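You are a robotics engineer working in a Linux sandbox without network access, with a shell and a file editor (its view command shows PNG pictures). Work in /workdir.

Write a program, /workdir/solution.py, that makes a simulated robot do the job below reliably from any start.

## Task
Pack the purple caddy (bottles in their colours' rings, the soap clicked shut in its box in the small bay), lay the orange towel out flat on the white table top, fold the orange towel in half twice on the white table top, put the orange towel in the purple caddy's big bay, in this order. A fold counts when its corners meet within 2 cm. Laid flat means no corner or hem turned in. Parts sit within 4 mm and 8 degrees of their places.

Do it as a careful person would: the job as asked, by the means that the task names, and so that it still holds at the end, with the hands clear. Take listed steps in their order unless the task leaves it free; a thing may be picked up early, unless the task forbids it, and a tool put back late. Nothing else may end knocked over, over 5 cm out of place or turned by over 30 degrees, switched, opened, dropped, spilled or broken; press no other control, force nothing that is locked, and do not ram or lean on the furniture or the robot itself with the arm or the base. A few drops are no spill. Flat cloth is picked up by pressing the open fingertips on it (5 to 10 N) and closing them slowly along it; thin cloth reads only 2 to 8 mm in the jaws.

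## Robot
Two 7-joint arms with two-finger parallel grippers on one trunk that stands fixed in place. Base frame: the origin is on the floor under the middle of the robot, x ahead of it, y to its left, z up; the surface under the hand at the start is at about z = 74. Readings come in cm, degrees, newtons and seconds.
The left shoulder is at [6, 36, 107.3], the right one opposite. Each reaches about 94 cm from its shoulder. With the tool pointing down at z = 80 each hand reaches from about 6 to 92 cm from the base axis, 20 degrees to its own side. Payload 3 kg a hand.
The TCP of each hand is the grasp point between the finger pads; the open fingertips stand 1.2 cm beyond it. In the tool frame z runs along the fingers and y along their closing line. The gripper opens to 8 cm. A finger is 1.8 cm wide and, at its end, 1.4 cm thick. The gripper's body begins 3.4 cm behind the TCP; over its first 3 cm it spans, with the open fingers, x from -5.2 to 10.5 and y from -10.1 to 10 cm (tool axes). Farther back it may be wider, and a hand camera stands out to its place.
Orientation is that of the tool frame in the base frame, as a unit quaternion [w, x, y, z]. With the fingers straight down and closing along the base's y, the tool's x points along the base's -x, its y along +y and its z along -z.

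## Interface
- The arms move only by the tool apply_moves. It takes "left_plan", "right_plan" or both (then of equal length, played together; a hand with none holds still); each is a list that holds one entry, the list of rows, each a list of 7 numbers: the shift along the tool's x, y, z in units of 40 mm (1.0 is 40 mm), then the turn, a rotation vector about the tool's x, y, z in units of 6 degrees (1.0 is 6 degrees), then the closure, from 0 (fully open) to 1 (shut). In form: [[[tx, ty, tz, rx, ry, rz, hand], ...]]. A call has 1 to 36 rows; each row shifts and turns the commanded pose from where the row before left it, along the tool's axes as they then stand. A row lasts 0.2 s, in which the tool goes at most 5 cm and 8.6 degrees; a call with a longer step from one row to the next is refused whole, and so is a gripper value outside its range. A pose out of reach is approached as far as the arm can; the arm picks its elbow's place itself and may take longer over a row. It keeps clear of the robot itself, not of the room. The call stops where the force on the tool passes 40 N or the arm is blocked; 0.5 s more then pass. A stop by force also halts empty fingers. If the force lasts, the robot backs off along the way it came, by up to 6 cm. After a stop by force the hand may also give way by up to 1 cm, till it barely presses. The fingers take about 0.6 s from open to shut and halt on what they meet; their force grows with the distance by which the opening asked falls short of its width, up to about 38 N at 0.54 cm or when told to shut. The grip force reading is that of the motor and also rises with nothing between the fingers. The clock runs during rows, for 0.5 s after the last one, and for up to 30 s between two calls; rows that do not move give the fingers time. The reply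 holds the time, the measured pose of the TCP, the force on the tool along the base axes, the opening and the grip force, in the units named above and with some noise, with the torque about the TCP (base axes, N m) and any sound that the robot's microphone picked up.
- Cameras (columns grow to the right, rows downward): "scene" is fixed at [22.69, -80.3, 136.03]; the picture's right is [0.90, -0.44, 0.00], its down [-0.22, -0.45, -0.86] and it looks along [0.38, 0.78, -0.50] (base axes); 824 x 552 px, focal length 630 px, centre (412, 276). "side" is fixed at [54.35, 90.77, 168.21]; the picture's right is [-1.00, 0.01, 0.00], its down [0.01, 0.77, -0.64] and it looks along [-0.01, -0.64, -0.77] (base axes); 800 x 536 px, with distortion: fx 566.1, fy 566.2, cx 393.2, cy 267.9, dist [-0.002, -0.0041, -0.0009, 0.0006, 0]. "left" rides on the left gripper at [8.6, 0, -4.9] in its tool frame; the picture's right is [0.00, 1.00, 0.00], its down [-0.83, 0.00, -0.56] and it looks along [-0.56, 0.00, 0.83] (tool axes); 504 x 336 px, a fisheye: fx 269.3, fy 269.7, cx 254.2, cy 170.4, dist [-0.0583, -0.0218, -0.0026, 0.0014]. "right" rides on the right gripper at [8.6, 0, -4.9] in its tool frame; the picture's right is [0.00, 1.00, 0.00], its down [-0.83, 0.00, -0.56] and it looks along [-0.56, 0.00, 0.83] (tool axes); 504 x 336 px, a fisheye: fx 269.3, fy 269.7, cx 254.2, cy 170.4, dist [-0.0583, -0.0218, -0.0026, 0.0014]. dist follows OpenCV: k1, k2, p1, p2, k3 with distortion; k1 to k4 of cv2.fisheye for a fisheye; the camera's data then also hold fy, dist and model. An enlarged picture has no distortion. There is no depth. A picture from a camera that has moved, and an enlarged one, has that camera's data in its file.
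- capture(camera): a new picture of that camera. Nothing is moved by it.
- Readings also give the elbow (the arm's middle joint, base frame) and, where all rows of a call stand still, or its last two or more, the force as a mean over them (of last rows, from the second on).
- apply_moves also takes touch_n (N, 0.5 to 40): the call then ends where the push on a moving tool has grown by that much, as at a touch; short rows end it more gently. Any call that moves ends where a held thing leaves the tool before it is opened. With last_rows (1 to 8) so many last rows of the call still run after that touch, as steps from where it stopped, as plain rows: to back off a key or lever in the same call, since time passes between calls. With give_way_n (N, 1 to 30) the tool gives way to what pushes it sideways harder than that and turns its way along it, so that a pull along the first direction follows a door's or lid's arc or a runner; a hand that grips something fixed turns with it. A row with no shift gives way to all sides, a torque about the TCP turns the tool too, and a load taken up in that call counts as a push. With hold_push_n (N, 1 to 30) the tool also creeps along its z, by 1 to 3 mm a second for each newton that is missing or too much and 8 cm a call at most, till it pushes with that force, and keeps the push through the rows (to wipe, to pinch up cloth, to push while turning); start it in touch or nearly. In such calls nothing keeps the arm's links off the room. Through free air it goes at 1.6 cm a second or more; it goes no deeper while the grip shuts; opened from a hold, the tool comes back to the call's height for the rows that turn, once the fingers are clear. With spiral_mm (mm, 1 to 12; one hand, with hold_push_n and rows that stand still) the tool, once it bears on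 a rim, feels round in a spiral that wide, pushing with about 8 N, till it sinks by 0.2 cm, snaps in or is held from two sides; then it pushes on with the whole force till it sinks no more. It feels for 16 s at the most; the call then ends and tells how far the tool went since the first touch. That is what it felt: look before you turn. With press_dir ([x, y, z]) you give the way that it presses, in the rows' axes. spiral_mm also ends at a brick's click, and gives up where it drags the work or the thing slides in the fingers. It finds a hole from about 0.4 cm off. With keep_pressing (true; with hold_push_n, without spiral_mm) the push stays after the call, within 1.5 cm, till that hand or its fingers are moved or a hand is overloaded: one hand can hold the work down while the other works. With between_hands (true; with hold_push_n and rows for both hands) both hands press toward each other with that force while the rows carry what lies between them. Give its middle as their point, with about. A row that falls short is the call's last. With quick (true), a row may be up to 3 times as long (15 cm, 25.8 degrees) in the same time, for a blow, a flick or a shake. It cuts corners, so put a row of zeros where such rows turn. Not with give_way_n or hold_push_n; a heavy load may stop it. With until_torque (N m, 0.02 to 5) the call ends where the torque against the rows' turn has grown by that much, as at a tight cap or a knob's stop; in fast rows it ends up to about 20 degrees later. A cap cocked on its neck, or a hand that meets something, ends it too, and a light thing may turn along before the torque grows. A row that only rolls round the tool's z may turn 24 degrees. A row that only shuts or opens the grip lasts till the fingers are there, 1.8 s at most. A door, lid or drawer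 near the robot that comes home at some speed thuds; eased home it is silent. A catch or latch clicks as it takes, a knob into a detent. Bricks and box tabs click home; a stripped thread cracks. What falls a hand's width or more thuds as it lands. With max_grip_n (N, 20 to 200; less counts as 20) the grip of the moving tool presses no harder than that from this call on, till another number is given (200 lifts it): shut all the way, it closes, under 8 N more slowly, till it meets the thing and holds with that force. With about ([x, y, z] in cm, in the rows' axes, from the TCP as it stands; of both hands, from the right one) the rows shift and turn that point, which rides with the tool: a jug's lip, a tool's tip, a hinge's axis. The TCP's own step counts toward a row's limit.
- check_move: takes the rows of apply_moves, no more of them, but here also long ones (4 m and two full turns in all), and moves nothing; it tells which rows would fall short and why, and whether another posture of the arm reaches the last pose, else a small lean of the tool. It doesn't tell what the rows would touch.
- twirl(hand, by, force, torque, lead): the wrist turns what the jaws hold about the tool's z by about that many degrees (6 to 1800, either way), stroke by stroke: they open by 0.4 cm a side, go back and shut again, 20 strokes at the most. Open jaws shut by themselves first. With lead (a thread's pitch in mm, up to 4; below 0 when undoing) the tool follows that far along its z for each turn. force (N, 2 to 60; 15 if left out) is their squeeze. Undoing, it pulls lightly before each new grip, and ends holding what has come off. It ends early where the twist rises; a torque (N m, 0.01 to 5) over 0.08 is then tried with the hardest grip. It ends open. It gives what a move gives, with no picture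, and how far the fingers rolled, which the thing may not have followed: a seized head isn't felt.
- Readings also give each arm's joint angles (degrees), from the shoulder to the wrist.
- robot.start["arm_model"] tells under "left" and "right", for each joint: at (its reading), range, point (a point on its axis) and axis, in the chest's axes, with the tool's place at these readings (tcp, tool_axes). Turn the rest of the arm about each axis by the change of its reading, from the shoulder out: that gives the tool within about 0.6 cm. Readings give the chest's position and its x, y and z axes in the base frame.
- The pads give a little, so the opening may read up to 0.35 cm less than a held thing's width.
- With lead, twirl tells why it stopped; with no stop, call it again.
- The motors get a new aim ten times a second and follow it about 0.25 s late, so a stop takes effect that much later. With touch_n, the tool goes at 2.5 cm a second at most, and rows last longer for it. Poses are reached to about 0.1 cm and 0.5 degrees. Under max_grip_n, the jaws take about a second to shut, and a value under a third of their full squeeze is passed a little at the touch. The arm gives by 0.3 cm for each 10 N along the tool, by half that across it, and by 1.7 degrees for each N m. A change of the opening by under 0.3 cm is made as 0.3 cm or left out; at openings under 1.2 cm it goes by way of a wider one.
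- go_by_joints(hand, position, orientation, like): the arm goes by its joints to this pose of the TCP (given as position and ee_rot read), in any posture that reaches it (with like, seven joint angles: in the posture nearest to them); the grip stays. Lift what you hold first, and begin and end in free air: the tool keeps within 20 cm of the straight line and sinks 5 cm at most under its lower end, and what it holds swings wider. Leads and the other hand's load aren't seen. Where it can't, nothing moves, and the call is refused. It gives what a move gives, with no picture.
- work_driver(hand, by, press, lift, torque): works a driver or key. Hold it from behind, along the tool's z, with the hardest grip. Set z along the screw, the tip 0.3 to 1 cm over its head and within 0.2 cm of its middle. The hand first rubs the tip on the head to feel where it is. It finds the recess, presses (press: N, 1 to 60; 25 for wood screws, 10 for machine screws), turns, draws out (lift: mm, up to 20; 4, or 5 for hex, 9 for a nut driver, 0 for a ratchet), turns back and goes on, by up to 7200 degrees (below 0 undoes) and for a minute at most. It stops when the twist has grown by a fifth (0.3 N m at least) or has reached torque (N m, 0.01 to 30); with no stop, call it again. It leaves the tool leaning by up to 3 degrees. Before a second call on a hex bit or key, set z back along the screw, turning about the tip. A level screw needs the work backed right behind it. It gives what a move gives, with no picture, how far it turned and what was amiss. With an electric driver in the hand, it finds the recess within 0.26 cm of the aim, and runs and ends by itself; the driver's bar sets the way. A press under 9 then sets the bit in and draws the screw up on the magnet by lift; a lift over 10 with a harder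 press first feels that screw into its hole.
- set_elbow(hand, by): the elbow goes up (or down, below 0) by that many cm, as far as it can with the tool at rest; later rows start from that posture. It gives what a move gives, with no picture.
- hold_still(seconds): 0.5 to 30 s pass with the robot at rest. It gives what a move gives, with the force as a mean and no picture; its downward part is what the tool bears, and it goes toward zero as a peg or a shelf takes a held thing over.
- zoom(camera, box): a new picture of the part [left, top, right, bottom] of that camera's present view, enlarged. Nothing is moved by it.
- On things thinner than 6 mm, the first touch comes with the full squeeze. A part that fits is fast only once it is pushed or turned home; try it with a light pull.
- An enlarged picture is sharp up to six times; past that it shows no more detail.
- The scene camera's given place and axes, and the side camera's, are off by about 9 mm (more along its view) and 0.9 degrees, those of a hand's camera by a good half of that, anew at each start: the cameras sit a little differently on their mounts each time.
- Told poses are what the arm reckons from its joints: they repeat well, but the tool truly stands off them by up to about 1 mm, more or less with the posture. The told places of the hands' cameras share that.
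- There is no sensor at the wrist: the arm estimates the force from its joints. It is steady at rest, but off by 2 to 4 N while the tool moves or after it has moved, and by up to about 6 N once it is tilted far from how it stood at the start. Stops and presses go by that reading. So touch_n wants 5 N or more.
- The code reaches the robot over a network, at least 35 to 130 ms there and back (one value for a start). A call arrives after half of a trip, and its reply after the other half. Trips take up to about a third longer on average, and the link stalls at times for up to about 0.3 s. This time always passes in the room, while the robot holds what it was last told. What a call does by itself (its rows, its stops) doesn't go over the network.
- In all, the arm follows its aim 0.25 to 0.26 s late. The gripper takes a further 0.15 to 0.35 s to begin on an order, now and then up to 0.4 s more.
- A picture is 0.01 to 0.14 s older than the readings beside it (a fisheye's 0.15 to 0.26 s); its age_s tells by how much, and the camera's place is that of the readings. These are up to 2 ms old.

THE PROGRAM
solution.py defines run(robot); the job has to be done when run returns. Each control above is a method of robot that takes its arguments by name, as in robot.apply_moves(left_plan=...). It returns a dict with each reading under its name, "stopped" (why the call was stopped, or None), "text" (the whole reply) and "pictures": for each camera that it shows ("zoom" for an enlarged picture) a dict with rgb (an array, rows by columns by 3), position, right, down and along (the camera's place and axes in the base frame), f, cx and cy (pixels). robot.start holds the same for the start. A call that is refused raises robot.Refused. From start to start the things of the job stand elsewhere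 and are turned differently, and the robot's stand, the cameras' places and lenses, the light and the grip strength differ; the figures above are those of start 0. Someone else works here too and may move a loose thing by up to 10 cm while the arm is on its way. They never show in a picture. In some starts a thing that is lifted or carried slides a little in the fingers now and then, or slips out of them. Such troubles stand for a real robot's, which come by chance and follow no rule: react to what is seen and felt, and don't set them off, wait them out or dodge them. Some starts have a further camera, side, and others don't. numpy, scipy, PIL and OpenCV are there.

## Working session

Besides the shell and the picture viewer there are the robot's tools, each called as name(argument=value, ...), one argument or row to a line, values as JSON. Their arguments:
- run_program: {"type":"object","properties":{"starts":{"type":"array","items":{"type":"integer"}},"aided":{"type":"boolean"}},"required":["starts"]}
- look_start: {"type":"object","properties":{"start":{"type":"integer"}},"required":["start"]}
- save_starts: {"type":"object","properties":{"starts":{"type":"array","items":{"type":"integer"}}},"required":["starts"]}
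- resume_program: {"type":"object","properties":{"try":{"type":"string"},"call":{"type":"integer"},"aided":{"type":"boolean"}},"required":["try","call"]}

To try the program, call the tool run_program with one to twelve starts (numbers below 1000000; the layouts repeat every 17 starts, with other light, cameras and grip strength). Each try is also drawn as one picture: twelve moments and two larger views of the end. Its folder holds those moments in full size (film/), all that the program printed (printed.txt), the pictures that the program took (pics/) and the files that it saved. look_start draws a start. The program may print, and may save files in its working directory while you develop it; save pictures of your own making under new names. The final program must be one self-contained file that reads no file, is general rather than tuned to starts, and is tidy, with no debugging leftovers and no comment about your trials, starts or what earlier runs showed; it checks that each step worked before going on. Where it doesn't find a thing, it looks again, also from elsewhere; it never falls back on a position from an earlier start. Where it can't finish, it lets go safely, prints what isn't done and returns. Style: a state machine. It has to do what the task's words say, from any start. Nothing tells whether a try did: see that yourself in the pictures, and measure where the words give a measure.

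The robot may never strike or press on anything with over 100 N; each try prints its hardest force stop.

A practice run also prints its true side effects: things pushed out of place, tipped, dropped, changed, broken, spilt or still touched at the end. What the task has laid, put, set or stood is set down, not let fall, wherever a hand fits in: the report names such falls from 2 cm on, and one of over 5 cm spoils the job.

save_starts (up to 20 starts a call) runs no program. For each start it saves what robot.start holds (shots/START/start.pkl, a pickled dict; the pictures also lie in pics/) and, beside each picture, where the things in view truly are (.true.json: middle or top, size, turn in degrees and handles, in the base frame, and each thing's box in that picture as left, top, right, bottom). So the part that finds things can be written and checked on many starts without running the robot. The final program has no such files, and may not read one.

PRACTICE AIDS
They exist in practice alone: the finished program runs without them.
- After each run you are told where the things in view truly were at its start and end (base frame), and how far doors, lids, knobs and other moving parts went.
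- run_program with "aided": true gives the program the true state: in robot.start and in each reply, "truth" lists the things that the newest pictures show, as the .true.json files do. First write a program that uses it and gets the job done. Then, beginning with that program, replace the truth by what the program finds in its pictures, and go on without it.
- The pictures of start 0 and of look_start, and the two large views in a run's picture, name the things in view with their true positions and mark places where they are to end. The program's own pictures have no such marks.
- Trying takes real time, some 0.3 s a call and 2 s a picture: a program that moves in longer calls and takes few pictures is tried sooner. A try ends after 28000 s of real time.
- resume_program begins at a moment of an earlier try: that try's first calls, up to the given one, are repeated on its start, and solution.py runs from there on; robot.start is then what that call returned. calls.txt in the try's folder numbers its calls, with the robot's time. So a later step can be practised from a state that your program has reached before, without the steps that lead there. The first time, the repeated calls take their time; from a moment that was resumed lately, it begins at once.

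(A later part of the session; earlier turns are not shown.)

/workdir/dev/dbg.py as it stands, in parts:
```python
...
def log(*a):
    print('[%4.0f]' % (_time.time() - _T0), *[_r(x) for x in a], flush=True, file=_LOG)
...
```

run_program(
  starts=[2,3,4,5,7,8,9,10,11,13,14,15],
  aided=true,
)

```text
start 2: the program ran to its end; ended at 705 s after 384 calls; force stops 0; side effects: bc lid is still touched; picture: runs/036_start2/film.png
truly, at the start (base frame, cm): soap box middle [51.4, 34.9, 75.8], turned -12.0 degrees; soap bar middle [73.1, 25.6, 75.7], turned -133.0 degrees; shampoo bottle middle [43.6, 25.5, 79.5], turned 110.0 degrees; rinse bottle middle [31.4, 27.0, 79.5], turned 14.0 degrees; soap box lid middle [62.9, 23.7, 75.3], turned -96.0 degrees; orange towel middle [56.9, 0.7, 76.5], its own corners [[52.0, 12.7, 74.8], [57.7, 1.5, 74.3], [64.4, -11.9, 74.3], [52.9, 8.1, 78.4]], 23% lying open; white table top top [63.5, -2.5, 74.0], turned -90.0 degrees; purple caddy's big bay top [56.4, -35.0, 74.5], turned -90.0 degrees; bath caddy middle [53.0, -35.0, 76.9], turned -90.0 degrees; floor fan vanes middle [63.8, 66.8, 99.0], turned to 0.0 degrees (shut 0.0, open 180.0)
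truly, at the end (base frame, cm): soap box middle [30.3, -29.4, 79.8], turned 97.0 degrees; soap bar middle [30.2, -29.2, 80.9], turned 98.0 degrees; shampoo bottle middle [36.4, -36.9, 80.0], turned 102.0 degrees; rinse bottle middle [36.6, -43.0, 80.0], turned -23.0 degrees; soap box lid middle [30.3, -29.4, 82.4], turned 97.0 degrees; orange towel middle [56.9, 0.7, 76.5], its own corners [[52.0, 12.7, 74.8], [57.7, 1.5, 74.3], [64.4, -11.9, 74.3], [52.9, 8.1, 78.4]], 23% lying open; white table top top [63.5, -2.5, 74.0], turned -90.0 degrees; purple caddy's big bay top [56.3, -35.0, 74.5], turned -90.0 degrees; bath caddy middle [52.9, -35.0, 76.9], turned -90.0 degrees
truly, parts that move: floor fan vanes turns from 0 (shut) to 180 (open) degrees: 0 at the start, 0 to 0 on the way, 0 at the end
FAILED 7

start 3: the program ran to its end; ended at 825 s after 480 calls; force stops 0; side effects: none; picture: runs/036_start3/film.png
truly, at the start (base frame, cm): soap box middle [73.4, 23.1, 75.8], turned -35.0 degrees; soap bar middle [58.6, 8.7, 75.7], turned -72.0 degrees; shampoo bottle middle [54.7, 26.7, 79.5], turned -95.0 degrees; rinse bottle middle [56.0, 16.6, 79.5], turned 175.0 degrees; soap box lid middle [85.7, 10.8, 75.3], turned 31.0 degrees; orange towel middle [78.3, -13.0, 76.5], its own corners [[72.3, -1.7, 76.2], [79.3, -12.3, 74.3], [87.0, -24.9, 74.3], [73.7, -5.2, 78.3]], 23% lying open; purple caddy's big bay top [76.4, -45.0, 74.5], turned -90.0 degrees; bath caddy middle [73.0, -45.0, 76.9], turned -90.0 degrees
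truly, at the end (base frame, cm): soap box middle [56.8, -38.8, 76.3], turned 90.0 degrees; soap bar middle [56.6, -39.0, 77.4], turned 91.0 degrees; shampoo bottle middle [56.7, -46.8, 80.0], turned -164.0 degrees; rinse bottle middle [56.5, -53.2, 80.0], turned 109.0 degrees; soap box lid middle [56.8, -38.8, 78.9], turned -90.0 degrees; orange towel middle [78.3, -13.0, 76.5], its own corners [[72.3, -1.7, 76.2], [79.3, -12.3, 74.3], [87.0, -24.9, 74.3], [73.7, -5.2, 78.3]], 23% lying open; purple caddy's big bay top [76.4, -45.0, 74.5], turned -90.0 degrees; bath caddy middle [73.1, -45.0, 76.9], turned -90.0 degrees
truly, parts that move: floor fan vanes turns from 0 (shut) to 180 (open) degrees: 0 at the start, 0 to 0 on the way, 0 at the end
FAILED 7

start 4: the program ran to its end; ended at 987 s after 546 calls; force stops 0; side effects: none; picture: runs/036_start4/film.png
truly, at the start (base frame, cm): soap box middle [52.9, 30.5, 75.8], turned -3.0 degrees; soap bar middle [49.6, 18.1, 75.7], turned 48.0 degrees; shampoo bottle middle [42.7, 28.8, 79.5], turned -7.0 degrees; rinse bottle middle [40.2, 13.9, 79.5], turned -143.0 degrees; soap box lid middle [69.7, 23.2, 75.3], turned 7.0 degrees; orange towel middle [60.4, -3.1, 76.7], its own corners [[58.3, 9.2, 74.8], [62.1, -1.6, 74.3], [66.6, -15.4, 74.4], [55.4, -2.2, 74.3]], 22% lying open; white table top top [68.5, -7.5, 74.0], turned -90.0 degrees; purple caddy's big bay top [61.4, -40.0, 74.5], turned -90.0 degrees; bath caddy middle [58.0, -40.0, 76.9], turned -90.0 degrees; floor fan vanes middle [68.8, 61.9, 99.0], turned to 0.0 degrees (shut 0.0, open 180.0)
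truly, at the end (base frame, cm): soap box middle [41.7, -33.7, 76.3], turned 90.0 degrees; soap bar middle [41.5, -33.8, 77.4], turned -90.0 degrees; shampoo bottle middle [41.6, -41.9, 80.0], turned -58.0 degrees; rinse bottle middle [41.6, -48.0, 80.0], turned 136.0 degrees; soap box lid middle [41.7, -33.7, 78.9], turned 90.0 degrees; orange towel middle [60.4, -3.1, 76.7], its own corners [[58.3, 9.2, 74.8], [62.1, -1.6, 74.3], [66.6, -15.4, 74.4], [55.4, -2.2, 74.3]], 22% lying open; white table top top [68.5, -7.5, 74.0], turned -90.0 degrees; purple caddy's big bay top [61.4, -40.0, 74.5], turned -90.0 degrees; bath caddy middle [58.0, -40.0, 76.9], turned -90.0 degrees
truly, parts that move: floor fan vanes turns from 0 (shut) to 180 (open) degrees: 0 at the start, 0 to 0 on the way, 0 at the end
FAILED 7

start 5: the program ran to its end; ended at 1001 s after 583 calls; force stops 0; side effects: none; picture: runs/036_start5/film.png
truly, at the start (base frame, cm): soap box middle [69.3, 21.7, 75.8], turned 90.0 degrees; soap bar middle [61.0, 14.1, 75.7], turned -91.0 degrees; shampoo bottle middle [41.7, 6.3, 79.5], turned -10.0 degrees; rinse bottle middle [38.8, 29.7, 79.5], turned -16.0 degrees; soap box lid middle [51.7, 22.7, 75.3], turned 36.0 degrees; orange towel middle [60.8, -7.5, 76.6], its own corners [[51.1, 0.3, 75.5], [61.6, -6.1, 74.3], [72.2, -17.5, 74.3], [54.9, -2.5, 78.8]], 21% lying open; white table top top [68.5, -7.5, 74.0], turned -90.0 degrees; purple caddy's big bay top [61.4, -40.0, 74.5], turned -90.0 degrees; bath caddy middle [58.0, -40.0, 76.9], turned -90.0 degrees; floor fan vanes middle [68.8, 61.8, 99.0], turned to 0.0 degrees (shut 0.0, open 180.0)
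truly, at the end (base frame, cm): soap box middle [41.6, -33.7, 76.3], turned 90.0 degrees; soap bar middle [41.8, -33.7, 77.4], turned -93.0 degrees; shampoo bottle middle [41.6, -41.9, 80.0], turned -57.0 degrees; rinse bottle middle [41.7, -48.1, 80.0], turned -142.0 degrees; soap box lid middle [41.6, -33.7, 78.9], turned 90.0 degrees; orange towel middle [60.8, -7.5, 76.6], its own corners [[51.1, 0.3, 75.5], [61.6, -6.1, 74.3], [72.2, -17.5, 74.3], [54.9, -2.5, 78.8]], 21% lying open; white table top top [68.5, -7.5, 74.0], turned -90.0 degrees; purple caddy's big bay top [61.4, -40.0, 74.5], turned -90.0 degrees; bath caddy middle [58.0, -40.0, 76.9], turned -90.0 degrees
truly, parts that move: floor fan vanes turns from 0 (shut) to 180 (open) degrees: 0 at the start, 0 to 0 on the way, 0 at the end
FAILED 7

start 7: the program ran to its end; ended at 1049 s after 672 calls; force stops 0; side effects: none; picture: runs/036_start7/film.png
truly, at the start (base frame, cm): soap box middle [57.4, 41.7, 75.8], turned 176.0 degrees; soap bar middle [45.6, 30.6, 75.7], turned 112.0 degrees; shampoo bottle middle [78.8, 31.9, 79.5], turned 22.0 degrees; rinse bottle middle [48.1, 41.6, 79.5], turned -152.0 degrees; soap box lid middle [66.5, 29.2, 75.3], turned -180.0 degrees; orange towel middle [64.8, 7.5, 76.5], its own corners [[63.0, 19.5, 75.7], [66.1, 8.2, 74.4], [68.5, -7.4, 74.4], [56.9, 11.0, 74.9]], 23% lying open; white table top top [73.5, 7.5, 74.0], turned -90.0 degrees; purple caddy's big bay top [66.4, -25.0, 74.5], turned -90.0 degrees; bath caddy middle [63.0, -25.0, 76.9], turned -90.0 degrees
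truly, at the end (base frame, cm): soap box middle [46.5, -18.7, 76.3], turned 89.0 degrees; soap bar middle [46.6, -18.7, 77.4], turned 89.0 degrees; shampoo bottle middle [46.4, -26.8, 80.0], turned -41.0 degrees; rinse bottle middle [46.4, -33.0, 80.0], turned 140.0 degrees; soap box lid middle [46.5, -18.7, 78.9], turned 89.0 degrees; orange towel middle [64.8, 7.5, 76.5], its own corners [[63.0, 19.5, 75.7], [66.1, 8.2, 74.4], [68.5, -7.4, 74.4], [56.9, 11.0, 74.9]], 23% lying open; white table top top [73.5, 7.5, 74.0], turned -90.0 degrees; purple caddy's big bay top [66.4, -25.0, 74.5], turned -90.0 degrees; bath caddy middle [63.0, -25.0, 76.9], turned -90.0 degrees
truly, parts that move: floor fan vanes turns from 0 (shut) to 180 (open) degrees: 0 at the start, 0 to 0 on the way, 0 at the end
FAILED 7

start 8: the program ran to its end; ended at 965 s after 629 calls; force stops 0; side effects: none; picture: runs/036_start8/film.png
truly, at the start (base frame, cm): soap box middle [47.4, 31.8, 75.8], turned -178.0 degrees; soap bar middle [65.4, 31.4, 75.7], turned 62.0 degrees; shampoo bottle middle [41.7, 23.7, 79.5], turned -35.0 degrees; rinse bottle middle [74.3, 21.0, 79.5], turned -52.0 degrees; soap box lid middle [59.6, 20.2, 75.3], turned 133.0 degrees; orange towel middle [57.5, -3.5, 76.6], its own corners [[57.6, 10.0, 74.8], [58.8, -2.9, 74.3], [61.7, -17.4, 74.5], [50.7, -0.8, 74.3]], 23% lying open; white table top top [73.5, -2.5, 74.0], turned -90.0 degrees; purple caddy's big bay top [66.4, -35.0, 74.5], turned -90.0 degrees; bath caddy middle [63.0, -35.0, 76.9], turned -90.0 degrees; floor fan vanes middle [73.8, 66.9, 99.0], turned to 0.0 degrees (shut 0.0, open 180.0)
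truly, at the end (base frame, cm): soap box middle [46.7, -28.6, 76.3], turned 89.0 degrees; soap bar middle [46.6, -28.5, 77.4], turned 89.0 degrees; shampoo bottle middle [46.5, -37.0, 80.0], turned -109.0 degrees; rinse bottle middle [46.7, -43.0, 80.0], turned -135.0 degrees; soap box lid middle [46.7, -28.6, 78.9], turned 89.0 degrees; orange towel middle [57.5, -3.5, 76.6], its own corners [[57.6, 10.0, 74.8], [58.8, -2.9, 74.3], [61.7, -17.4, 74.5], [50.7, -0.8, 74.3]], 23% lying open; white table top top [73.5, -2.5, 74.0], turned -90.0 degrees; purple caddy's big bay top [66.4, -35.0, 74.5], turned -90.0 degrees; bath caddy middle [63.0, -35.0, 76.9], turned -90.0 degrees
truly, parts that move: floor fan vanes turns from 0 (shut) to 180 (open) degrees: 0 at the start, 0 to 0 on the way, 0 at the end
FAILED 7

start 9: the program ran to its end; ended at 1009 s after 664 calls; force stops 0; side effects: none; picture: runs/036_start9/film.png
truly, at the start (base frame, cm): soap box middle [54.0, 41.8, 75.8], turned 8.0 degrees; soap bar middle [71.9, 38.0, 75.7], turned -63.0 degrees; shampoo bottle middle [62.9, 40.0, 79.5], turned -51.0 degrees; rinse bottle middle [42.8, 39.5, 79.5], turned 130.0 degrees; soap box lid middle [52.5, 32.4, 75.3], turned -173.0 degrees; orange towel middle [63.8, 10.4, 76.4], its own corners [[56.8, 21.2, 75.2], [64.8, 10.9, 74.3], [73.7, -1.3, 74.3], [59.1, 17.3, 78.7]], 24% lying open; purple caddy's big bay top [61.4, -25.0, 74.5], turned -90.0 degrees; bath caddy middle [58.0, -25.0, 76.9], turned -90.0 degrees; floor fan vanes middle [68.8, 76.9, 99.0], turned to 0.0 degrees (shut 0.0, open 180.0)
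truly, at the end (base frame, cm): soap box middle [41.6, -18.7, 76.3], turned -91.0 degrees; soap bar middle [41.3, -18.6, 77.4], turned -91.0 degrees; shampoo bottle middle [41.5, -26.7, 80.0], turned -117.0 degrees; rinse bottle middle [41.7, -33.2, 80.0], turned 75.0 degrees; soap box lid middle [41.6, -18.7, 78.9], turned 89.0 degrees; orange towel middle [63.8, 10.4, 76.4], its own corners [[56.8, 21.2, 75.2], [64.8, 10.9, 74.3], [73.7, -1.3, 74.3], [59.1, 17.3, 78.7]], 24% lying open; purple caddy's big bay top [61.4, -25.0, 74.5], turned -90.0 degrees; bath caddy middle [58.0, -25.0, 76.9], turned -90.0 degrees
truly, parts that move: floor fan vanes turns from 0 (shut) to 180 (open) degrees: 0 at the start, 0 to 0 on the way, 0 at the end
FAILED 7

start 10: the program ran to its end; ended at 624 s after 316 calls; force stops 0; side effects: none; picture: runs/036_start10/film.png
truly, at the start (base frame, cm): soap box middle [36.3, 16.4, 75.8], turned 89.0 degrees; soap bar middle [48.9, 10.4, 75.7], turned -120.0 degrees; shampoo bottle middle [27.6, 19.6, 79.5], turned 165.0 degrees; rinse bottle middle [61.0, 9.2, 79.5], turned -73.0 degrees; soap box lid middle [33.1, 4.7, 75.3], turned -167.0 degrees; orange towel middle [50.8, -20.5, 76.6], its own corners [[43.9, -11.3, 74.8], [51.8, -19.5, 74.3], [60.9, -31.7, 74.3], [45.8, -13.0, 78.8]], 22% lying open; white table top top [58.5, -17.5, 74.0], turned -90.0 degrees; purple caddy's big bay top [51.4, -50.0, 74.5], turned -90.0 degrees; bath caddy middle [48.0, -50.0, 76.9], turned -90.0 degrees; floor fan vanes middle [58.8, 51.9, 99.0], turned to 0.0 degrees (shut 0.0, open 180.0)
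truly, at the end (base frame, cm): soap box middle [32.2, -27.4, 75.8], turned 145.0 degrees; soap bar middle [32.2, -27.7, 76.9], turned -34.0 degrees; shampoo bottle middle [31.4, -51.8, 80.0], turned 157.0 degrees; rinse bottle middle [31.5, -58.0, 80.0], turned -166.0 degrees; soap box lid middle [32.1, -27.4, 78.5], turned -35.0 degrees; orange towel middle [50.8, -20.5, 76.6], its own corners [[43.9, -11.3, 74.8], [51.8, -19.5, 74.3], [60.9, -31.7, 74.3], [45.8, -13.0, 78.8]], 22% lying open; white table top top [58.5, -17.5, 74.0], turned -90.0 degrees; purple caddy's big bay top [51.4, -50.0, 74.5], turned -90.0 degrees; bath caddy middle [48.0, -50.0, 76.9], turned -90.0 degrees
truly, parts that move: floor fan vanes turns from 0 (shut) to 180 (open) degrees: 0 at the start, 0 to 0 on the way, 0 at the end
FAILED 7

start 11: the program ran to its end; ended at 813 s after 466 calls; force stops 0; side effects: bc lid is still touched; picture: runs/036_start11/film.png
truly, at the start (base frame, cm): soap box middle [37.4, 25.1, 75.8], turned 1.0 degrees; soap bar middle [49.8, 21.3, 75.7], turned -28.0 degrees; shampoo bottle middle [45.6, 28.5, 79.5], turned -105.0 degrees; rinse bottle middle [39.9, 19.0, 79.5], turned -89.0 degrees; soap box lid middle [66.1, 21.1, 75.3], turned -50.0 degrees; orange towel middle [46.2, 0.0, 76.4], its own corners [[42.3, 12.4, 74.3], [47.2, 0.3, 74.3], [52.8, -13.3, 74.3], [42.7, 7.7, 77.7]], 24% lying open; white table top top [63.5, -2.5, 74.0], turned -90.0 degrees; purple caddy's big bay top [56.4, -35.0, 74.5], turned -90.0 degrees; bath caddy middle [53.0, -35.0, 76.9], turned -90.0 degrees; floor fan vanes middle [63.8, 66.8, 99.0], turned to 0.0 degrees (shut 0.0, open 180.0)
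truly, at the end (base frame, cm): soap box middle [65.1, -19.1, 84.2], turned -129.0 degrees; soap bar middle [65.0, -18.9, 85.3], turned -128.0 degrees; shampoo bottle middle [56.3, -20.9, 80.0], turned 8.0 degrees; rinse bottle middle [52.4, -25.7, 80.0], turned 163.0 degrees; soap box lid middle [65.1, -19.1, 86.8], turned -129.0 degrees; orange towel middle [46.2, 0.0, 76.4], its own corners [[42.3, 12.4, 74.3], [47.2, 0.3, 74.3], [53.4, -12.2, 74.3], [42.7, 7.7, 77.7]], 24% lying open; white table top top [63.5, -2.5, 74.0], turned -90.0 degrees; purple caddy's big bay top [73.1, -31.7, 74.5], turned -129.0 degrees; bath caddy middle [70.5, -29.6, 76.9], turned -129.0 degrees
truly, parts that move: floor fan vanes turns from 0 (shut) to 180 (open) degrees: 0 at the start, 0 to 0 on the way, 0 at the end
FAILED 7

start 13: the program ran to its end; ended at 1052 s after 548 calls; force stops 0; side effects: bc lid is still touched; picture: runs/036_start13/film.png
truly, at the start (base frame, cm): soap box middle [60.3, 29.3, 75.8], turned 27.0 degrees; soap bar middle [72.9, 17.4, 75.7], turned -144.0 degrees; shampoo bottle middle [40.0, 30.7, 79.5], turned -102.0 degrees; rinse bottle middle [44.7, 22.3, 79.5], turned 45.0 degrees; soap box lid middle [54.5, 16.1, 75.3], turned 132.0 degrees; orange towel middle [58.6, -9.2, 76.5], its own corners [[49.3, -1.8, 74.8], [59.6, -7.9, 74.3], [71.0, -18.1, 74.3], [52.6, -3.4, 80.4]], 22% lying open; white table top top [68.5, -7.5, 74.0], turned -90.0 degrees; purple caddy's big bay top [61.4, -40.0, 74.5], turned -90.0 degrees; bath caddy middle [58.0, -40.0, 76.9], turned -90.0 degrees; floor fan vanes middle [68.8, 61.9, 99.0], turned to 0.0 degrees (shut 0.0, open 180.0)
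truly, at the end (base frame, cm): soap box middle [42.5, -33.0, 78.5], turned -90.0 degrees; soap bar middle [42.6, -32.8, 79.6], turned -89.0 degrees; shampoo bottle middle [41.7, -41.8, 80.0], turned 177.0 degrees; rinse bottle middle [41.5, -48.0, 80.0], turned -22.0 degrees; soap box lid middle [42.5, -33.0, 81.1], turned 90.0 degrees; orange towel middle [58.6, -9.2, 76.5], its own corners [[49.3, -1.8, 74.8], [59.6, -7.9, 74.3], [71.0, -18.1, 74.3], [52.6, -3.4, 80.4]], 22% lying open; white table top top [68.5, -7.5, 74.0], turned -90.0 degrees; purple caddy's big bay top [61.4, -40.0, 74.5], turned -90.0 degrees; bath caddy middle [58.0, -40.0, 76.9], turned -90.0 degrees
truly, parts that move: floor fan vanes turns from 0 (shut) to 180 (open) degrees: 0 at the start, 0 to 0 on the way, 0 at the end
FAILED 7

start 14: the program ran to its end; ended at 696 s after 424 calls; force stops 1, the hardest at 40 N; side effects: bc lid is still touched; picture: runs/036_start14/film.png
truly, at the start (base frame, cm): soap box middle [44.3, 39.3, 75.8], turned 15.0 degrees; soap bar middle [66.6, 24.2, 75.7], turned 148.0 degrees; shampoo bottle middle [34.3, 39.0, 79.5], turned 176.0 degrees; rinse bottle middle [39.4, 26.3, 79.5], turned -3.0 degrees; soap box lid middle [55.6, 29.5, 75.3], turned 165.0 degrees; orange towel middle [60.9, 5.6, 76.5], its own corners [[53.9, 16.6, 75.0], [61.7, 6.2, 74.4], [70.8, -6.1, 74.3], [56.6, 12.6, 78.8]], 23% lying open; white table top top [63.5, 2.5, 74.0], turned -90.0 degrees; purple caddy's big bay top [56.4, -30.0, 74.5], turned -90.0 degrees; bath caddy middle [53.0, -30.0, 76.9], turned -90.0 degrees; floor fan vanes middle [63.8, 71.9, 99.0], turned to 0.0 degrees (shut 0.0, open 180.0)
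truly, at the end (base frame, cm): soap box middle [35.8, -24.3, 78.8], turned -90.0 degrees; soap bar middle [35.7, -24.2, 79.9], turned 89.0 degrees; shampoo bottle middle [36.6, -31.9, 80.0], turned -178.0 degrees; rinse bottle middle [42.2, -13.8, 79.5], turned -6.0 degrees; soap box lid middle [35.8, -24.3, 81.4], turned 90.0 degrees; orange towel middle [60.9, 5.6, 76.5], its own corners [[53.9, 16.6, 75.0], [61.7, 6.2, 74.4], [70.8, -6.1, 74.3], [56.6, 12.6, 78.8]], 23% lying open; white table top top [63.5, 2.5, 74.0], turned -90.0 degrees; purple caddy's big bay top [56.4, -30.0, 74.5], turned -90.0 degrees; bath caddy middle [53.0, -30.0, 76.9], turned -90.0 degrees
truly, parts that move: floor fan vanes turns from 0 (shut) to 180 (open) degrees: 0 at the start, 0 to 0 on the way, 0 at the end
FAILED 7

start 15: the program ran to its end; ended at 702 s after 368 calls; force stops 0; side effects: bc lid is still touched; picture: runs/036_start15/film.png
truly, at the start (base frame, cm): soap box middle [51.3, 28.7, 75.8], turned -12.0 degrees; soap bar middle [67.0, 23.4, 75.7], turned 162.0 degrees; shampoo bottle middle [27.6, 28.4, 79.5], turned 68.0 degrees; rinse bottle middle [29.6, 18.4, 79.5], turned -133.0 degrees; soap box lid middle [57.6, 16.2, 75.3], turned -97.0 degrees; orange towel middle [46.7, -7.3, 76.3], its own corners [[46.5, 5.0, 75.7], [47.6, -6.4, 74.3], [49.7, -22.5, 75.0], [46.2, 2.1, 77.8]], 25% lying open; white table top top [58.5, -7.5, 74.0], turned -90.0 degrees; purple caddy's big bay top [51.4, -40.0, 74.5], turned -90.0 degrees; floor fan vanes middle [58.8, 61.8, 99.0], turned to 0.0 degrees (shut 0.0, open 180.0); bath caddy middle [48.0, -40.0, 76.9], turned -90.0 degrees
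truly, at the end (base frame, cm): soap box middle [31.3, -32.8, 81.0], turned 160.0 degrees; soap bar middle [31.5, -32.9, 82.1], turned -18.0 degrees; shampoo bottle middle [31.3, -41.5, 80.0], turned 87.0 degrees; rinse bottle middle [31.4, -47.6, 80.0], turned -164.0 degrees; soap box lid middle [31.4, -32.8, 83.6], turned 159.0 degrees; orange towel middle [46.7, -7.3, 76.3], its own corners [[46.5, 5.0, 75.7], [47.6, -6.4, 74.3], [49.7, -22.5, 75.0], [46.2, 2.1, 77.8]], 25% lying open; white table top top [58.5, -7.5, 74.0], turned -90.0 degrees; purple caddy's big bay top [51.2, -39.8, 74.5], turned -90.0 degrees; bath caddy middle [47.8, -39.8, 76.9], turned -90.0 degrees; floor fan vanes middle [58.8, 61.8, 99.0], turned to 0.0 degrees (shut 0.0, open 180.0)
truly, parts that move: floor fan vanes turns from 0 (shut) to 180 (open) degrees: 0 at the start, 0 to 0 on the way, 0 at the end
FAILED 7
```

```bash
cd /workdir; cat > fails.sh <<'E'
#!/bin/bash
# usage: fails.sh RUN [n]
for d in runs/$1_start*; do echo "== $d"; grep -h "SETBACK" $d/log.txt | head -${2:-3} | cut -c1-${3:-190}; done
E
chmod +x fails.sh; ./fails.sh 036 3 170; grep -h -E " bay |placed soap box|error caddy by bay" runs/036_start{3,7}/log.txt | head -24 | cut -c1-150
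```

```text
== runs/036_start10
[ 231] SETBACK the right hand did not get to [ 23.9 -45.2  81.2]: None 271.7 r [31.47, -39.29, 85.57] F[0.6, 1.2, -2.7] w5.66 J[116, 85, -89, 174, 90, 86, 14] heard: snap
[ 283] SETBACK the right hand did not get to [ 24.  -45.1  81.2]: None 343.1 r [31.58, -39.27, 85.69] F[0.2, 2.7, -1.7] w5.66 J[-64, -84, 91, 174, 90, 84, -24] heard: sna
[ 324] SETBACK the soap box is not where it was 401.5 r [32.19, -27.47, 86.23] F[-0.4, 1.7, -0.7] w7.96 J[-39, -52, 80, 172, 75, 54, -174] heard: snap None
== runs/036_start11
[ 169] SETBACK the fingers met something on their way round the lid 201.9 l [66.18, 21.1, 77.8] F[-1.8, 2.4, 2.2] w7.26 J[-12, 42, 26, 109, -31, 35, -17]  stopped in row 
[ 208] SETBACK the left hand did not get to [40.4 25.1 82.3]: stopped in row 14 (left hand): the held thing left the tool; the commanded pose is now the measured one 254.
[ 307] SETBACK the right hand did not get to [ 29.2 -30.1  81.2]: None 360.0 r [30.39, -29.05, 82.76] F[1.1, 2.0, -0.3] w5.68 J[-43, -61, 94, 174, 90, 61, 49] heard: snap
== runs/036_start13
[ 300] SETBACK the place for the soap box is not where it was 320.9 r [33.95, -35.38, 86.09] F[1.6, -0.1, -0.9] w5.66 J[-44, -29, 63, 174, 54, 32, 57] heard: snap None
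[ 397] SETBACK the soap box does not go into its place 441.1 r [42.47, -33.32, 81.23] F[0.8, -2.4, 1.7] w5.66 J[-108, -16, 123, 158, 48, 18, 60] heard: snap stopped in ro
[ 505] SETBACK the soap box does not go into its place 563.8 r [42.43, -33.13, 81.5] F[1.5, -1.2, -0.2] w5.66 J[90, 31, -72, 156, 67, 32, 48] heard: snap stopped in row 9
== runs/036_start14
[  81] SETBACK the right hand did not get to [ 41.5 -38.   91.4]: stopped in row 26 (right hand): the held thing left the tool; the commanded pose is now the measured one
[ 274] SETBACK the soap box does not sit in the middle of its bay 314.6 l [35.9, -23.93, 86.78] F[0.5, -1.6, -0.7] w6.75 J[42, 38, 25, 99, -20, 48, -14] heard: snap None
[ 380] SETBACK the soap box does not sit in the middle of its bay 432.2 l [36.13, -23.93, 86.67] F[-0.1, -0.3, -0.6] w6.75 J[44, 38, 23, 98, -19, 47, -15] heard: snap Non
== runs/036_start15
[ 196] SETBACK the fingers met something on their way round the lid 208.7 l [57.57, 16.21, 77.87] F[-0.8, 0.2, 1.9] w7.31 J[-12, 36, 30, 123, -36, 30, -51]  stopped in ro
[ 323] SETBACK the right hand did not get to [ 23.9 -34.8  83.1]: None 339.2 r [31.12, -29.86, 85.36] F[-0.1, -2.6, -1.7] w5.63 J[-43, -82, 91, 174, 90, 82, 37] heard: sn
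[ 387] SETBACK the right hand did not get to [ 23.9 -34.9  81.2]: None 410.6 r [31.13, -29.98, 85.75] F[1.3, -2.0, -1.8] w5.63 J[137, 85, -89, 174, 90, 85, -24] heard: sn
== runs/036_start2
[ 162] SETBACK the fingers met something on their way round the lid 197.4 l [62.82, 23.61, 77.85] F[0.4, -1.6, 0.4] w7.25 J[-1, 35, 13, 119, -16, 28, -73]  stopped in row
[ 278] SETBACK the right hand did not get to [ 29.  -30.   83.2]: None 343.0 r [30.4, -29.37, 83.09] F[-1.1, -1.2, -2.2] w5.66 J[137, 66, -87, 174, 90, 66, 54] heard: sna
[ 336] SETBACK the right hand did not get to [ 29.1 -30.   81.2]: None 415.7 r [30.41, -29.36, 82.6] F[0.2, -0.7, -2.3] w5.66 J[136, 54, -88, 174, 88, 54, 46] heard: snap
== runs/036_start3
[ 154] SETBACK the jaws read 0.0 cm, not 3.5, round the soap 184.6 l [58.53, 8.82, 77.24] F[0.7, -1.9, -1.3] w0.0 J[-114, -45, 142, 114, 46, 37, -75]  None
[ 375] SETBACK the soap box does not sit in the middle of its bay 432.9 r [56.71, -38.74, 86.82] F[-1.1, -1.0, -0.3] w6.75 J[24, 15, -26, 136, 12, 32, 78] heard: snap Non
[ 425] SETBACK the place for the soap box is not where it was 496.3 r [49.02, -40.19, 86.17] F[-0.1, -0.2, -2.1] w5.65 J[25, 5, -29, 150, 5, 25, 81] heard: snap None
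== runs/036_start4
[ 144] SETBACK the left hand did not get to [55.9 30.3 82.4]: stopped in row 9 (left hand): the held thing left the tool; the commanded pose is now the measured one 183.7
[ 183] SETBACK the left hand did not get to [55.9 30.3 82.4]: stopped in row 7 (left hand): the held thing left the tool; the commanded pose is now the measured one 237.4
[ 314] SETBACK the place for the soap box is not where it was 413.4 r [33.76, -35.13, 86.23] F[-2.3, -0.9, -2.1] w5.68 J[-45, -31, 65, 174, 56, 34, 55] heard: snap None
== runs/036_start5
[ 152] SETBACK the left hand did not get to [69.3 18.7 82.4]: stopped in row 4 (left hand): the held thing left the tool; the commanded pose is now the measured one 175.4
[ 220] SETBACK the jaws read 0.0 cm, not 5.6, round the lid 250.0 l [51.64, 22.67, 76.21] F[1.2, 2.0, 0.3] w0.0 J[-24, 33, 33, 136, -50, 23, -92]  None
[ 387] SETBACK the soap box does not sit in the middle of its bay 442.7 r [41.71, -33.81, 86.74] F[1.5, -1.1, 1.9] w6.75 J[-64, -19, 76, 162, 41, 30, 65] heard: snap None
== runs/036_start7
[ 244] SETBACK the soap box does not sit in the middle of its bay 301.6 l [46.33, -18.74, 86.64] F[0.4, 0.0, 0.6] w6.76 J[44, 37, 10, 96, -9, 47, -31] heard: snap None
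[ 333] SETBACK the soap box does not sit in the middle of its bay 424.0 l [46.37, -18.8, 86.78] F[0.4, 0.4, 1.0] w6.76 J[46, 37, 8, 96, -7, 47, -33] heard: snap None
[ 420] SETBACK the soap box does not sit in the middle of its bay 547.5 l [46.46, -18.72, 86.78] F[0.4, 1.0, 1.1] w6.76 J[50, 37, 4, 96, -3, 47, -35] heard: snap None
== runs/036_start8
[ 141] SETBACK the green bottle does not go into its place 164.4 r [46.76, -36.85, 86.76] F[-1.4, -1.8, -1.0] w2.33 J[-5, 0, 4, 155, -1, 24, -46]  stopped in row 8 (right
[ 331] SETBACK the soap box does not sit in the middle of its bay 399.8 r [46.55, -28.8, 86.87] F[-1.2, -1.6, 0.1] w6.73 J[2, 1, 8, 154, 0, 25, 100] heard: snap None
[ 426] SETBACK the soap box does not sit in the middle of its bay 516.5 r [46.64, -28.72, 86.83] F[1.0, -1.5, 0.3] w6.73 J[1, 1, 9, 154, 0, 25, 101] heard: snap None
== runs/036_start9
[ 236] SETBACK the soap box does not sit in the middle of its bay 289.3 l [41.52, -18.7, 86.74] F[1.6, 0.2, -0.1] w6.74 J[35, 35, 24, 103, -19, 45, -21] heard: snap None
[ 326] SETBACK the soap box does not sit in the middle of its bay 406.5 l [41.48, -18.79, 86.89] F[1.7, -1.5, -0.9] w6.74 J[36, 35, 23, 104, -18, 45, -23] heard: snap Non
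[ 421] SETBACK the soap box does not sit in the middle of its bay 524.4 l [41.42, -18.79, 86.8] F[0.8, -0.7, -1.0] w6.74 J[37, 35, 22, 103, -17, 45, -23] heard: snap None
[ 322]    bay [15] 0.03 [0.06, -0.01, 0.0] 0.02
[ 322]    error caddy by bay [0.11, -0.06, 0.0] yaw -0.29 true tilt 0 at [73.0, -45.0, 76.9]
[ 332]    bay [] inf [0.0, 0.0, 0.0] 0.0
[ 345]    bay [15] 0.02 [0.06, -0.01, 0.0] -0.0
[ 345]    error caddy by bay [0.04, -0.07, 0.0] yaw -0.29 true tilt 0 at [73.1, -45.0, 76.9]
[ 354]    bay [] inf [0.0, 0.0, 0.0] 0.0
[ 365]    bay [15] 0.03 [0.04, -0.0, 0.0] 0.07
[ 365]    error caddy by bay [0.06, -0.07, 0.0] yaw -0.29 true tilt 0 at [73.1, -45.0, 76.9]
[ 375]    bay [] inf [0.0, 0.0, 0.0] 0.0
[ 375] SETBACK the soap box does not sit in the middle of its bay 432.9 r [56.71, -38.74, 86.82] F[-1.1, -1.0, -0.3] w6.75 J[24, 15, -26, 136, 12, 32,
[ 397]    placed soap box [48, 48, 48, 24] 0.13 [0.17, 0.04, 0.0] 0.0
[ 414]    bay [21] 0.18 [0.82, 0.56, 0.0] 11.56
[ 420]    bay [] inf [0.0, 0.0, 0.0] 0.0
[ 425]    bay [20] 0.16 [0.72, 0.42, 0.0] 10.74
[ 476]    bay [15] 0.03 [-0.02, 0.2, 0.0] -0.38
[ 476]    error caddy by bay [0.01, 0.07, 0.0] yaw -0.09 true tilt 0 at [73.1, -45.0, 76.9]
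[ 494]    bay [] inf [0.0, 0.0, 0.0] 0.0
[ 513]    bay [22] 0.2 [0.81, 0.38, 0.0] 11.24
[ 517]    bay [] inf [0.0, 0.0, 0.0] 0.0
[ 522]    bay [20] 0.16 [0.54, 0.2, 0.0] 7.63
[ 571]    bay [15] 0.02 [0.02, 0.05, 0.0] -0.37
[ 571]    error caddy by bay [0.01, -0.03, 0.0] yaw -0.29 true tilt 0 at [73.1, -45.0, 76.9]
[ 584]    bay [] inf [0.0, 0.0, 0.0] 0.0
[ 598]    bay [15] 0.02 [0.02, 0.01, 0.0] -0.39
```

```bash
cd /workdir; for s in 14 8 4 5 11 15 2; do echo "== $s"; grep -h -B7 -A1 -m2 "SETBACK" runs/036_start$s/log.txt | grep -E "SETBACK|truth|gripped|carry|ring|before the grip|lowered" | head -9 | cut -c1-310; done
```

```text
== 14
[  71]    error red bottle before the grip [0.03, 0.05, 0.0] yaw 0.0 true tilt 0 at [39.4, 26.3, 79.5]
[  75] gripped 95.6 r [39.52, 26.4, 84.42] F[-1.0, -0.3, 7.6] w2.3 J[42, 51, 25, 78, -15, 62, 47]  None
[  75]    carry 36 heights [1.28, 1.28, 1.28, 1.28, 1.28, 1.28, 1.28, 7.08, 7.08, 1.78, 1.78, 7.08]
[  81] SETBACK the right hand did not get to [ 41.5 -38.   91.4]: stopped in row 26 (right hand): the held thing left the tool; the commanded pose is now the measured one 101.2 r [43.87, -16.16, 91.19] F[0.0, 0.4, 2.5] w0.0 J[3, 0, 24, 144, 5, 46, 16]  stopped in row 26 (right hand): the held thing left the t
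[  82]     truth {'soap box': ([44.3, 39.3, 75.8], 0), 'soap bar': ([66.6, 24.2, 75.7], 0), 'shampoo b': ([34.3, 39.0, 79.5], 0), 'rinse bot': ([42.0, -13.1, 79.5], 0), 'soap box ': ([55.6, 29.5, 75.3], 0), 'bath cadd': ([53.0, -30.0, 76.9], 0)}
[ 253]    carry 7 heights [4.69, 4.25, 2.3]
[ 258]    carry 7 heights [0.0, 1.94, 2.4]
[ 267] lowered 310.2 l [35.92, -24.04, 78.91] F[1.2, 1.4, 4.4] w5.66 J[44, 46, 22, 97, -24, 41, -12] heard: snap None
[ 274] SETBACK the soap box does not sit in the middle of its bay 314.6 l [35.9, -23.93, 86.78] F[0.5, -1.6, -0.7] w6.75 J[42, 38, 25, 99, -20, 48, -14] heard: snap None
== 8
[ 116] gripped 150.6 r [41.72, 23.8, 84.45] F[3.8, -1.9, 4.5] w2.33 J[39, 45, 24, 91, -22, 49, -31]  None
[ 116]    carry 33 heights [1.39, 1.39, 1.39, 1.39, 1.39, 1.39, 1.39, 1.39, 4.53, 4.53, 4.53]
[ 131]    ring [-0.0, 0.05, 0.0] 0.98
[ 131]    error caddy by ring [0.07, -0.04, 0.0] yaw 0.05 true tilt 0 at [63.0, -35.0, 76.9]
[ 131]    carry 5 heights [0.0, 0.0]
[ 141] lowered 164.4 r [46.76, -36.85, 86.76] F[-1.4, -1.8, -1.0] w2.33 J[-5, 0, 4, 155, -1, 24, -46]  stopped in row 8 (right hand): the force on the tool changed by as much as was asked; the 
[ 141] SETBACK the green bottle does not go into its place 164.4 r [46.76, -36.85, 86.76] F[-1.4, -1.8, -1.0] w2.33 J[-5, 0, 4, 155, -1, 24, -46]  stopped in row 8 (right hand): the force on the tool changed by as much as was asked; the 
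[ 141]     truth {'soap box': ([47.4, 31.8, 75.8], 0), 'soap bar': ([65.4, 31.4, 75.7], 0), 'shampoo b': ([46.8, -36.9, 81.8], 1), 'rinse bot': ([46.7, -43.0, 80.0], 0), 'soap box ': ([59.6, 20.2, 75.3], 0), 'bath cadd': ([63.0, -35.0, 76.9], 0)}
[ 317]    carry 7 heights [4.47, 4.03, 2.08]
== 4
[ 137]    error soap before the grip [0.03, 0.0, 0.0] yaw -0.5 true tilt 0 at [49.6, 18.1, 75.7]
[ 141] gripped 181.4 l [49.68, 18.07, 77.23] F[1.1, 0.2, -1.7] w3.56 J[6, 25, 13, 140, -20, 17, -96]  None
[ 141]    carry 22 heights [1.45, 1.45, 1.45, 5.05, 5.05, 5.05, 5.05, 5.05]
[ 144] SETBACK the left hand did not get to [55.9 30.3 82.4]: stopped in row 9 (left hand): the held thing left the tool; the commanded pose is now the measured one 183.7 l [48.16, 22.2, 78.91] F[0.2, 0.0, -1.1] w0.0 J[9, 19, 8, 146, -9, 16, -67]  stopped in row 9 (left hand): the held thing left the tool; th
[ 145]     truth {'soap box': ([52.9, 30.5, 75.8], 0), 'soap bar': ([48.2, 20.7, 75.7], 0), 'shampoo b': ([41.6, -41.9, 80.0], 0), 'rinse bot': ([41.5, -48.0, 80.0], 0), 'soap box ': ([69.7, 23.2, 75.3], 0)}
[ 178]    error soap before the grip [-0.01, 0.05, 0.0] yaw 0.09 true tilt 0 at [48.2, 20.7, 75.7]
[ 181] gripped 235.5 l [48.15, 20.76, 77.27] F[-0.2, 0.5, -0.9] w3.56 J[20, 22, 0, 145, 0, 13, -88]  None
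[ 181]    carry 18 heights [1.47, 1.47, 5.07, 5.07, 5.07, 5.07]
[ 183] SETBACK the left hand did not get to [55.9 30.3 82.4]: stopped in row 7 (left hand): the held thing left the tool; the commanded pose is now the measured one 237.4 l [48.65, 23.12, 81.06] F[1.8, -0.9, -0.2] w0.0 J[23, 15, -5, 147, 4, 18, -68]  stopped in row 7 (left hand): the held thing left the tool;
== 5
[ 148]    error soap before the grip [-0.05, 0.02, 0.0] yaw -0.57 true tilt 0 at [61.0, 14.1, 75.7]
[ 151] gripped 174.2 l [60.95, 14.05, 77.27] F[0.2, 1.9, 0.9] w3.55 J[-14, 44, 35, 114, -42, 36, -42]  None
[ 151]    carry 8 heights [1.41, 5.01, 5.01]
[ 152] SETBACK the left hand did not get to [69.3 18.7 82.4]: stopped in row 4 (left hand): the held thing left the tool; the commanded pose is now the measured one 175.4 l [62.73, 13.87, 81.04] F[0.7, 1.9, 0.0] w0.0 J[-15, 41, 38, 111, -38, 41, -46]  stopped in row 4 (left hand): the held thing left the tool
[ 153]     truth {'soap box': ([69.3, 21.7, 75.8], 0), 'soap bar': ([60.9, 14.1, 75.7], 0), 'shampoo b': ([41.6, -41.9, 80.0], 0), 'rinse bot': ([41.7, -48.1, 80.0], 0), 'soap box ': ([51.7, 22.7, 75.3], 0)}
[ 214]    error lid before the grip [-0.08, -0.03, 0.0] yaw -0.35 true tilt 0 at [51.7, 22.7, 75.3]
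[ 220] gripped 250.0 l [51.64, 22.67, 76.21] F[1.2, 2.0, 0.3] w0.0 J[-24, 33, 33, 136, -50, 23, -92]  None
[ 220] SETBACK the jaws read 0.0 cm, not 5.6, round the lid 250.0 l [51.64, 22.67, 76.21] F[1.2, 2.0, 0.3] w0.0 J[-24, 33, 33, 136, -50, 23, -92]  None
[ 221]     truth {'soap box': ([69.3, 21.6, 75.8], 0), 'soap bar': ([69.3, 21.8, 76.9], 0), 'shampoo b': ([41.6, -41.9, 80.0], 0), 'rinse bot': ([41.7, -48.1, 80.0], 0), 'soap box ': ([58.4, 22.7, 75.3], 0)}
== 11
[ 167]    error lid before the grip [0.05, -0.03, 0.0] yaw -0.42 true tilt 0 at [66.1, 21.1, 75.3]
[ 169] SETBACK the fingers met something on their way round the lid 201.9 l [66.18, 21.1, 77.8] F[-1.8, 2.4, 2.2] w7.26 J[-12, 42, 26, 109, -31, 35, -17]  stopped in row 5 (left hand): the force on the tool changed by as much as was asked; the c
[ 170]     truth {'soap box': ([37.4, 25.1, 75.8], 0), 'soap bar': ([37.3, 25.3, 76.9], 0), 'shampoo b': ([36.4, -37.0, 80.0], 0), 'rinse bot': ([36.4, -43.2, 80.0], 0), 'soap box ': ([70.7, 27.3, 75.3], 0)}
[ 198]    error lid before the grip [0.17, -0.0, 0.0] yaw 0.25 true tilt 0 at [70.8, 27.3, 75.3]
[ 202] gripped 250.7 l [71.04, 27.28, 76.27] F[-0.9, 3.8, 4.0] w5.64 J[-13, 48, 22, 99, -27, 38, -29]  None
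[ 202]    carry 19 heights [1.43, 1.43, 1.43, 1.43, 5.03, 6.03, 6.03]
[ 208] SETBACK the left hand did not get to [40.4 25.1 82.3]: stopped in row 14 (left hand): the held thing left the tool; the commanded pose is now the measured one 254.2 l [49.1, 28.97, 80.4] F[-0.6, 0.1, 1.3] w0.0 J[-14, 16, 20, 148, -18, 17, 8]  stopped in row 14 (left hand): the held thing left the tool;
[ 209]     truth {'soap box': ([37.4, 25.1, 75.8], 0), 'soap bar': ([37.3, 25.3, 76.9], 0), 'shampoo b': ([36.4, -37.0, 80.0], 0), 'rinse bot': ([36.4, -43.2, 80.0], 0), 'soap box ': ([54.3, 26.3, 75.3], 0)}
== 15
[ 195]    error lid before the grip [-0.03, 0.03, 0.0] yaw 0.06 true tilt 0 at [57.6, 16.2, 75.3]
[ 196] SETBACK the fingers met something on their way round the lid 208.7 l [57.57, 16.21, 77.87] F[-0.8, 0.2, 1.9] w7.31 J[-12, 36, 30, 123, -36, 30, -51]  stopped in row 4 (left hand): the force on the tool changed by as much as was asked; the c
[ 198]     truth {'soap box': ([51.2, 28.7, 75.8], 0), 'soap bar': ([51.2, 28.8, 76.9], 0), 'shampoo b': ([31.3, -41.5, 80.0], 0), 'rinse bot': ([31.4, -47.6, 80.0], 0), 'soap box ': ([51.6, 16.7, 75.3], 0)}
[ 289]    carry 15 heights [1.38, 1.38, 1.38, 1.38, 1.38]
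[ 295] lowered 305.4 l [53.6, 12.4, 78.6] F[0.0, 0.1, 1.5] w5.63 J[-6, 32, 28, 128, -34, 27, -40] heard: snap stopped in row 7 (left hand): the force on the tool changed by as much as was asked; the c
[ 305]    error soap box before the grip [0.05, -0.17, 0.1] yaw 0.32 true tilt 0 at [53.5, 12.2, 75.8]
[ 312] gripped 330.0 r [53.53, 12.03, 78.58] F[-0.5, -1.9, -0.5] w5.63 J[30, 46, 17, 96, -19, 41, -34] heard: snap None
[ 312]    carry 34 heights [1.25, 1.25, 1.25, 1.25, 1.25, 1.25, 1.25, 1.25, 7.04, 7.05, 4.39, 4.38]
[ 323] SETBACK the right hand did not get to [ 23.9 -34.8  83.1]: None 339.2 r [31.12, -29.86, 85.36] F[-0.1, -2.6, -1.7] w5.63 J[-43, -82, 91, 174, 90, 82, 37] heard: snap None
== 2
[ 159]    error lid before the grip [-0.01, -0.04, 0.0] yaw 0.22 true tilt 0 at [62.9, 23.7, 75.3]
[ 162] SETBACK the fingers met something on their way round the lid 197.4 l [62.82, 23.61, 77.85] F[0.4, -1.6, 0.4] w7.25 J[-1, 35, 13, 119, -16, 28, -73]  stopped in row 4 (left hand): the force on the tool changed by as much as was asked; the c
[ 163]     truth {'soap box': ([51.4, 34.9, 75.8], 0), 'soap bar': ([51.4, 34.9, 76.9], 0), 'shampoo b': ([36.4, -36.9, 80.0], 0), 'rinse bot': ([36.6, -43.0, 80.0], 0), 'soap box ': ([69.4, 22.1, 75.3], 0)}
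[ 269]    error soap box before the grip [0.11, 0.01, 0.09] yaw -1.28 true tilt 0 at [36.6, -28.7, 76.3]
[ 273] gripped 337.6 r [36.64, -28.68, 79.1] F[0.1, -2.0, 0.2] w5.66 J[-1, 7, 10, 169, -18, 5, 117] heard: snap None
[ 273]    carry 7 heights [4.4, 3.96, 3.96]
[ 278] SETBACK the right hand did not get to [ 29.  -30.   83.2]: None 343.0 r [30.4, -29.37, 83.09] F[-1.1, -1.2, -2.2] w5.66 J[137, 66, -87, 174, 90, 66, 54] heard: snap None
[ 279]     truth {'soap box': ([30.4, -29.4, 80.3], 0), 'soap bar': ([30.6, -29.6, 81.4], 0), 'shampoo b': ([36.4, -36.9, 80.0], 0), 'rinse bot': ([36.6, -43.0, 80.0], 0), 'soap box ': ([30.4, -29.4, 82.9], 0), 'bath cadd': ([52.9, -35.0, 76.9], 0)}
```

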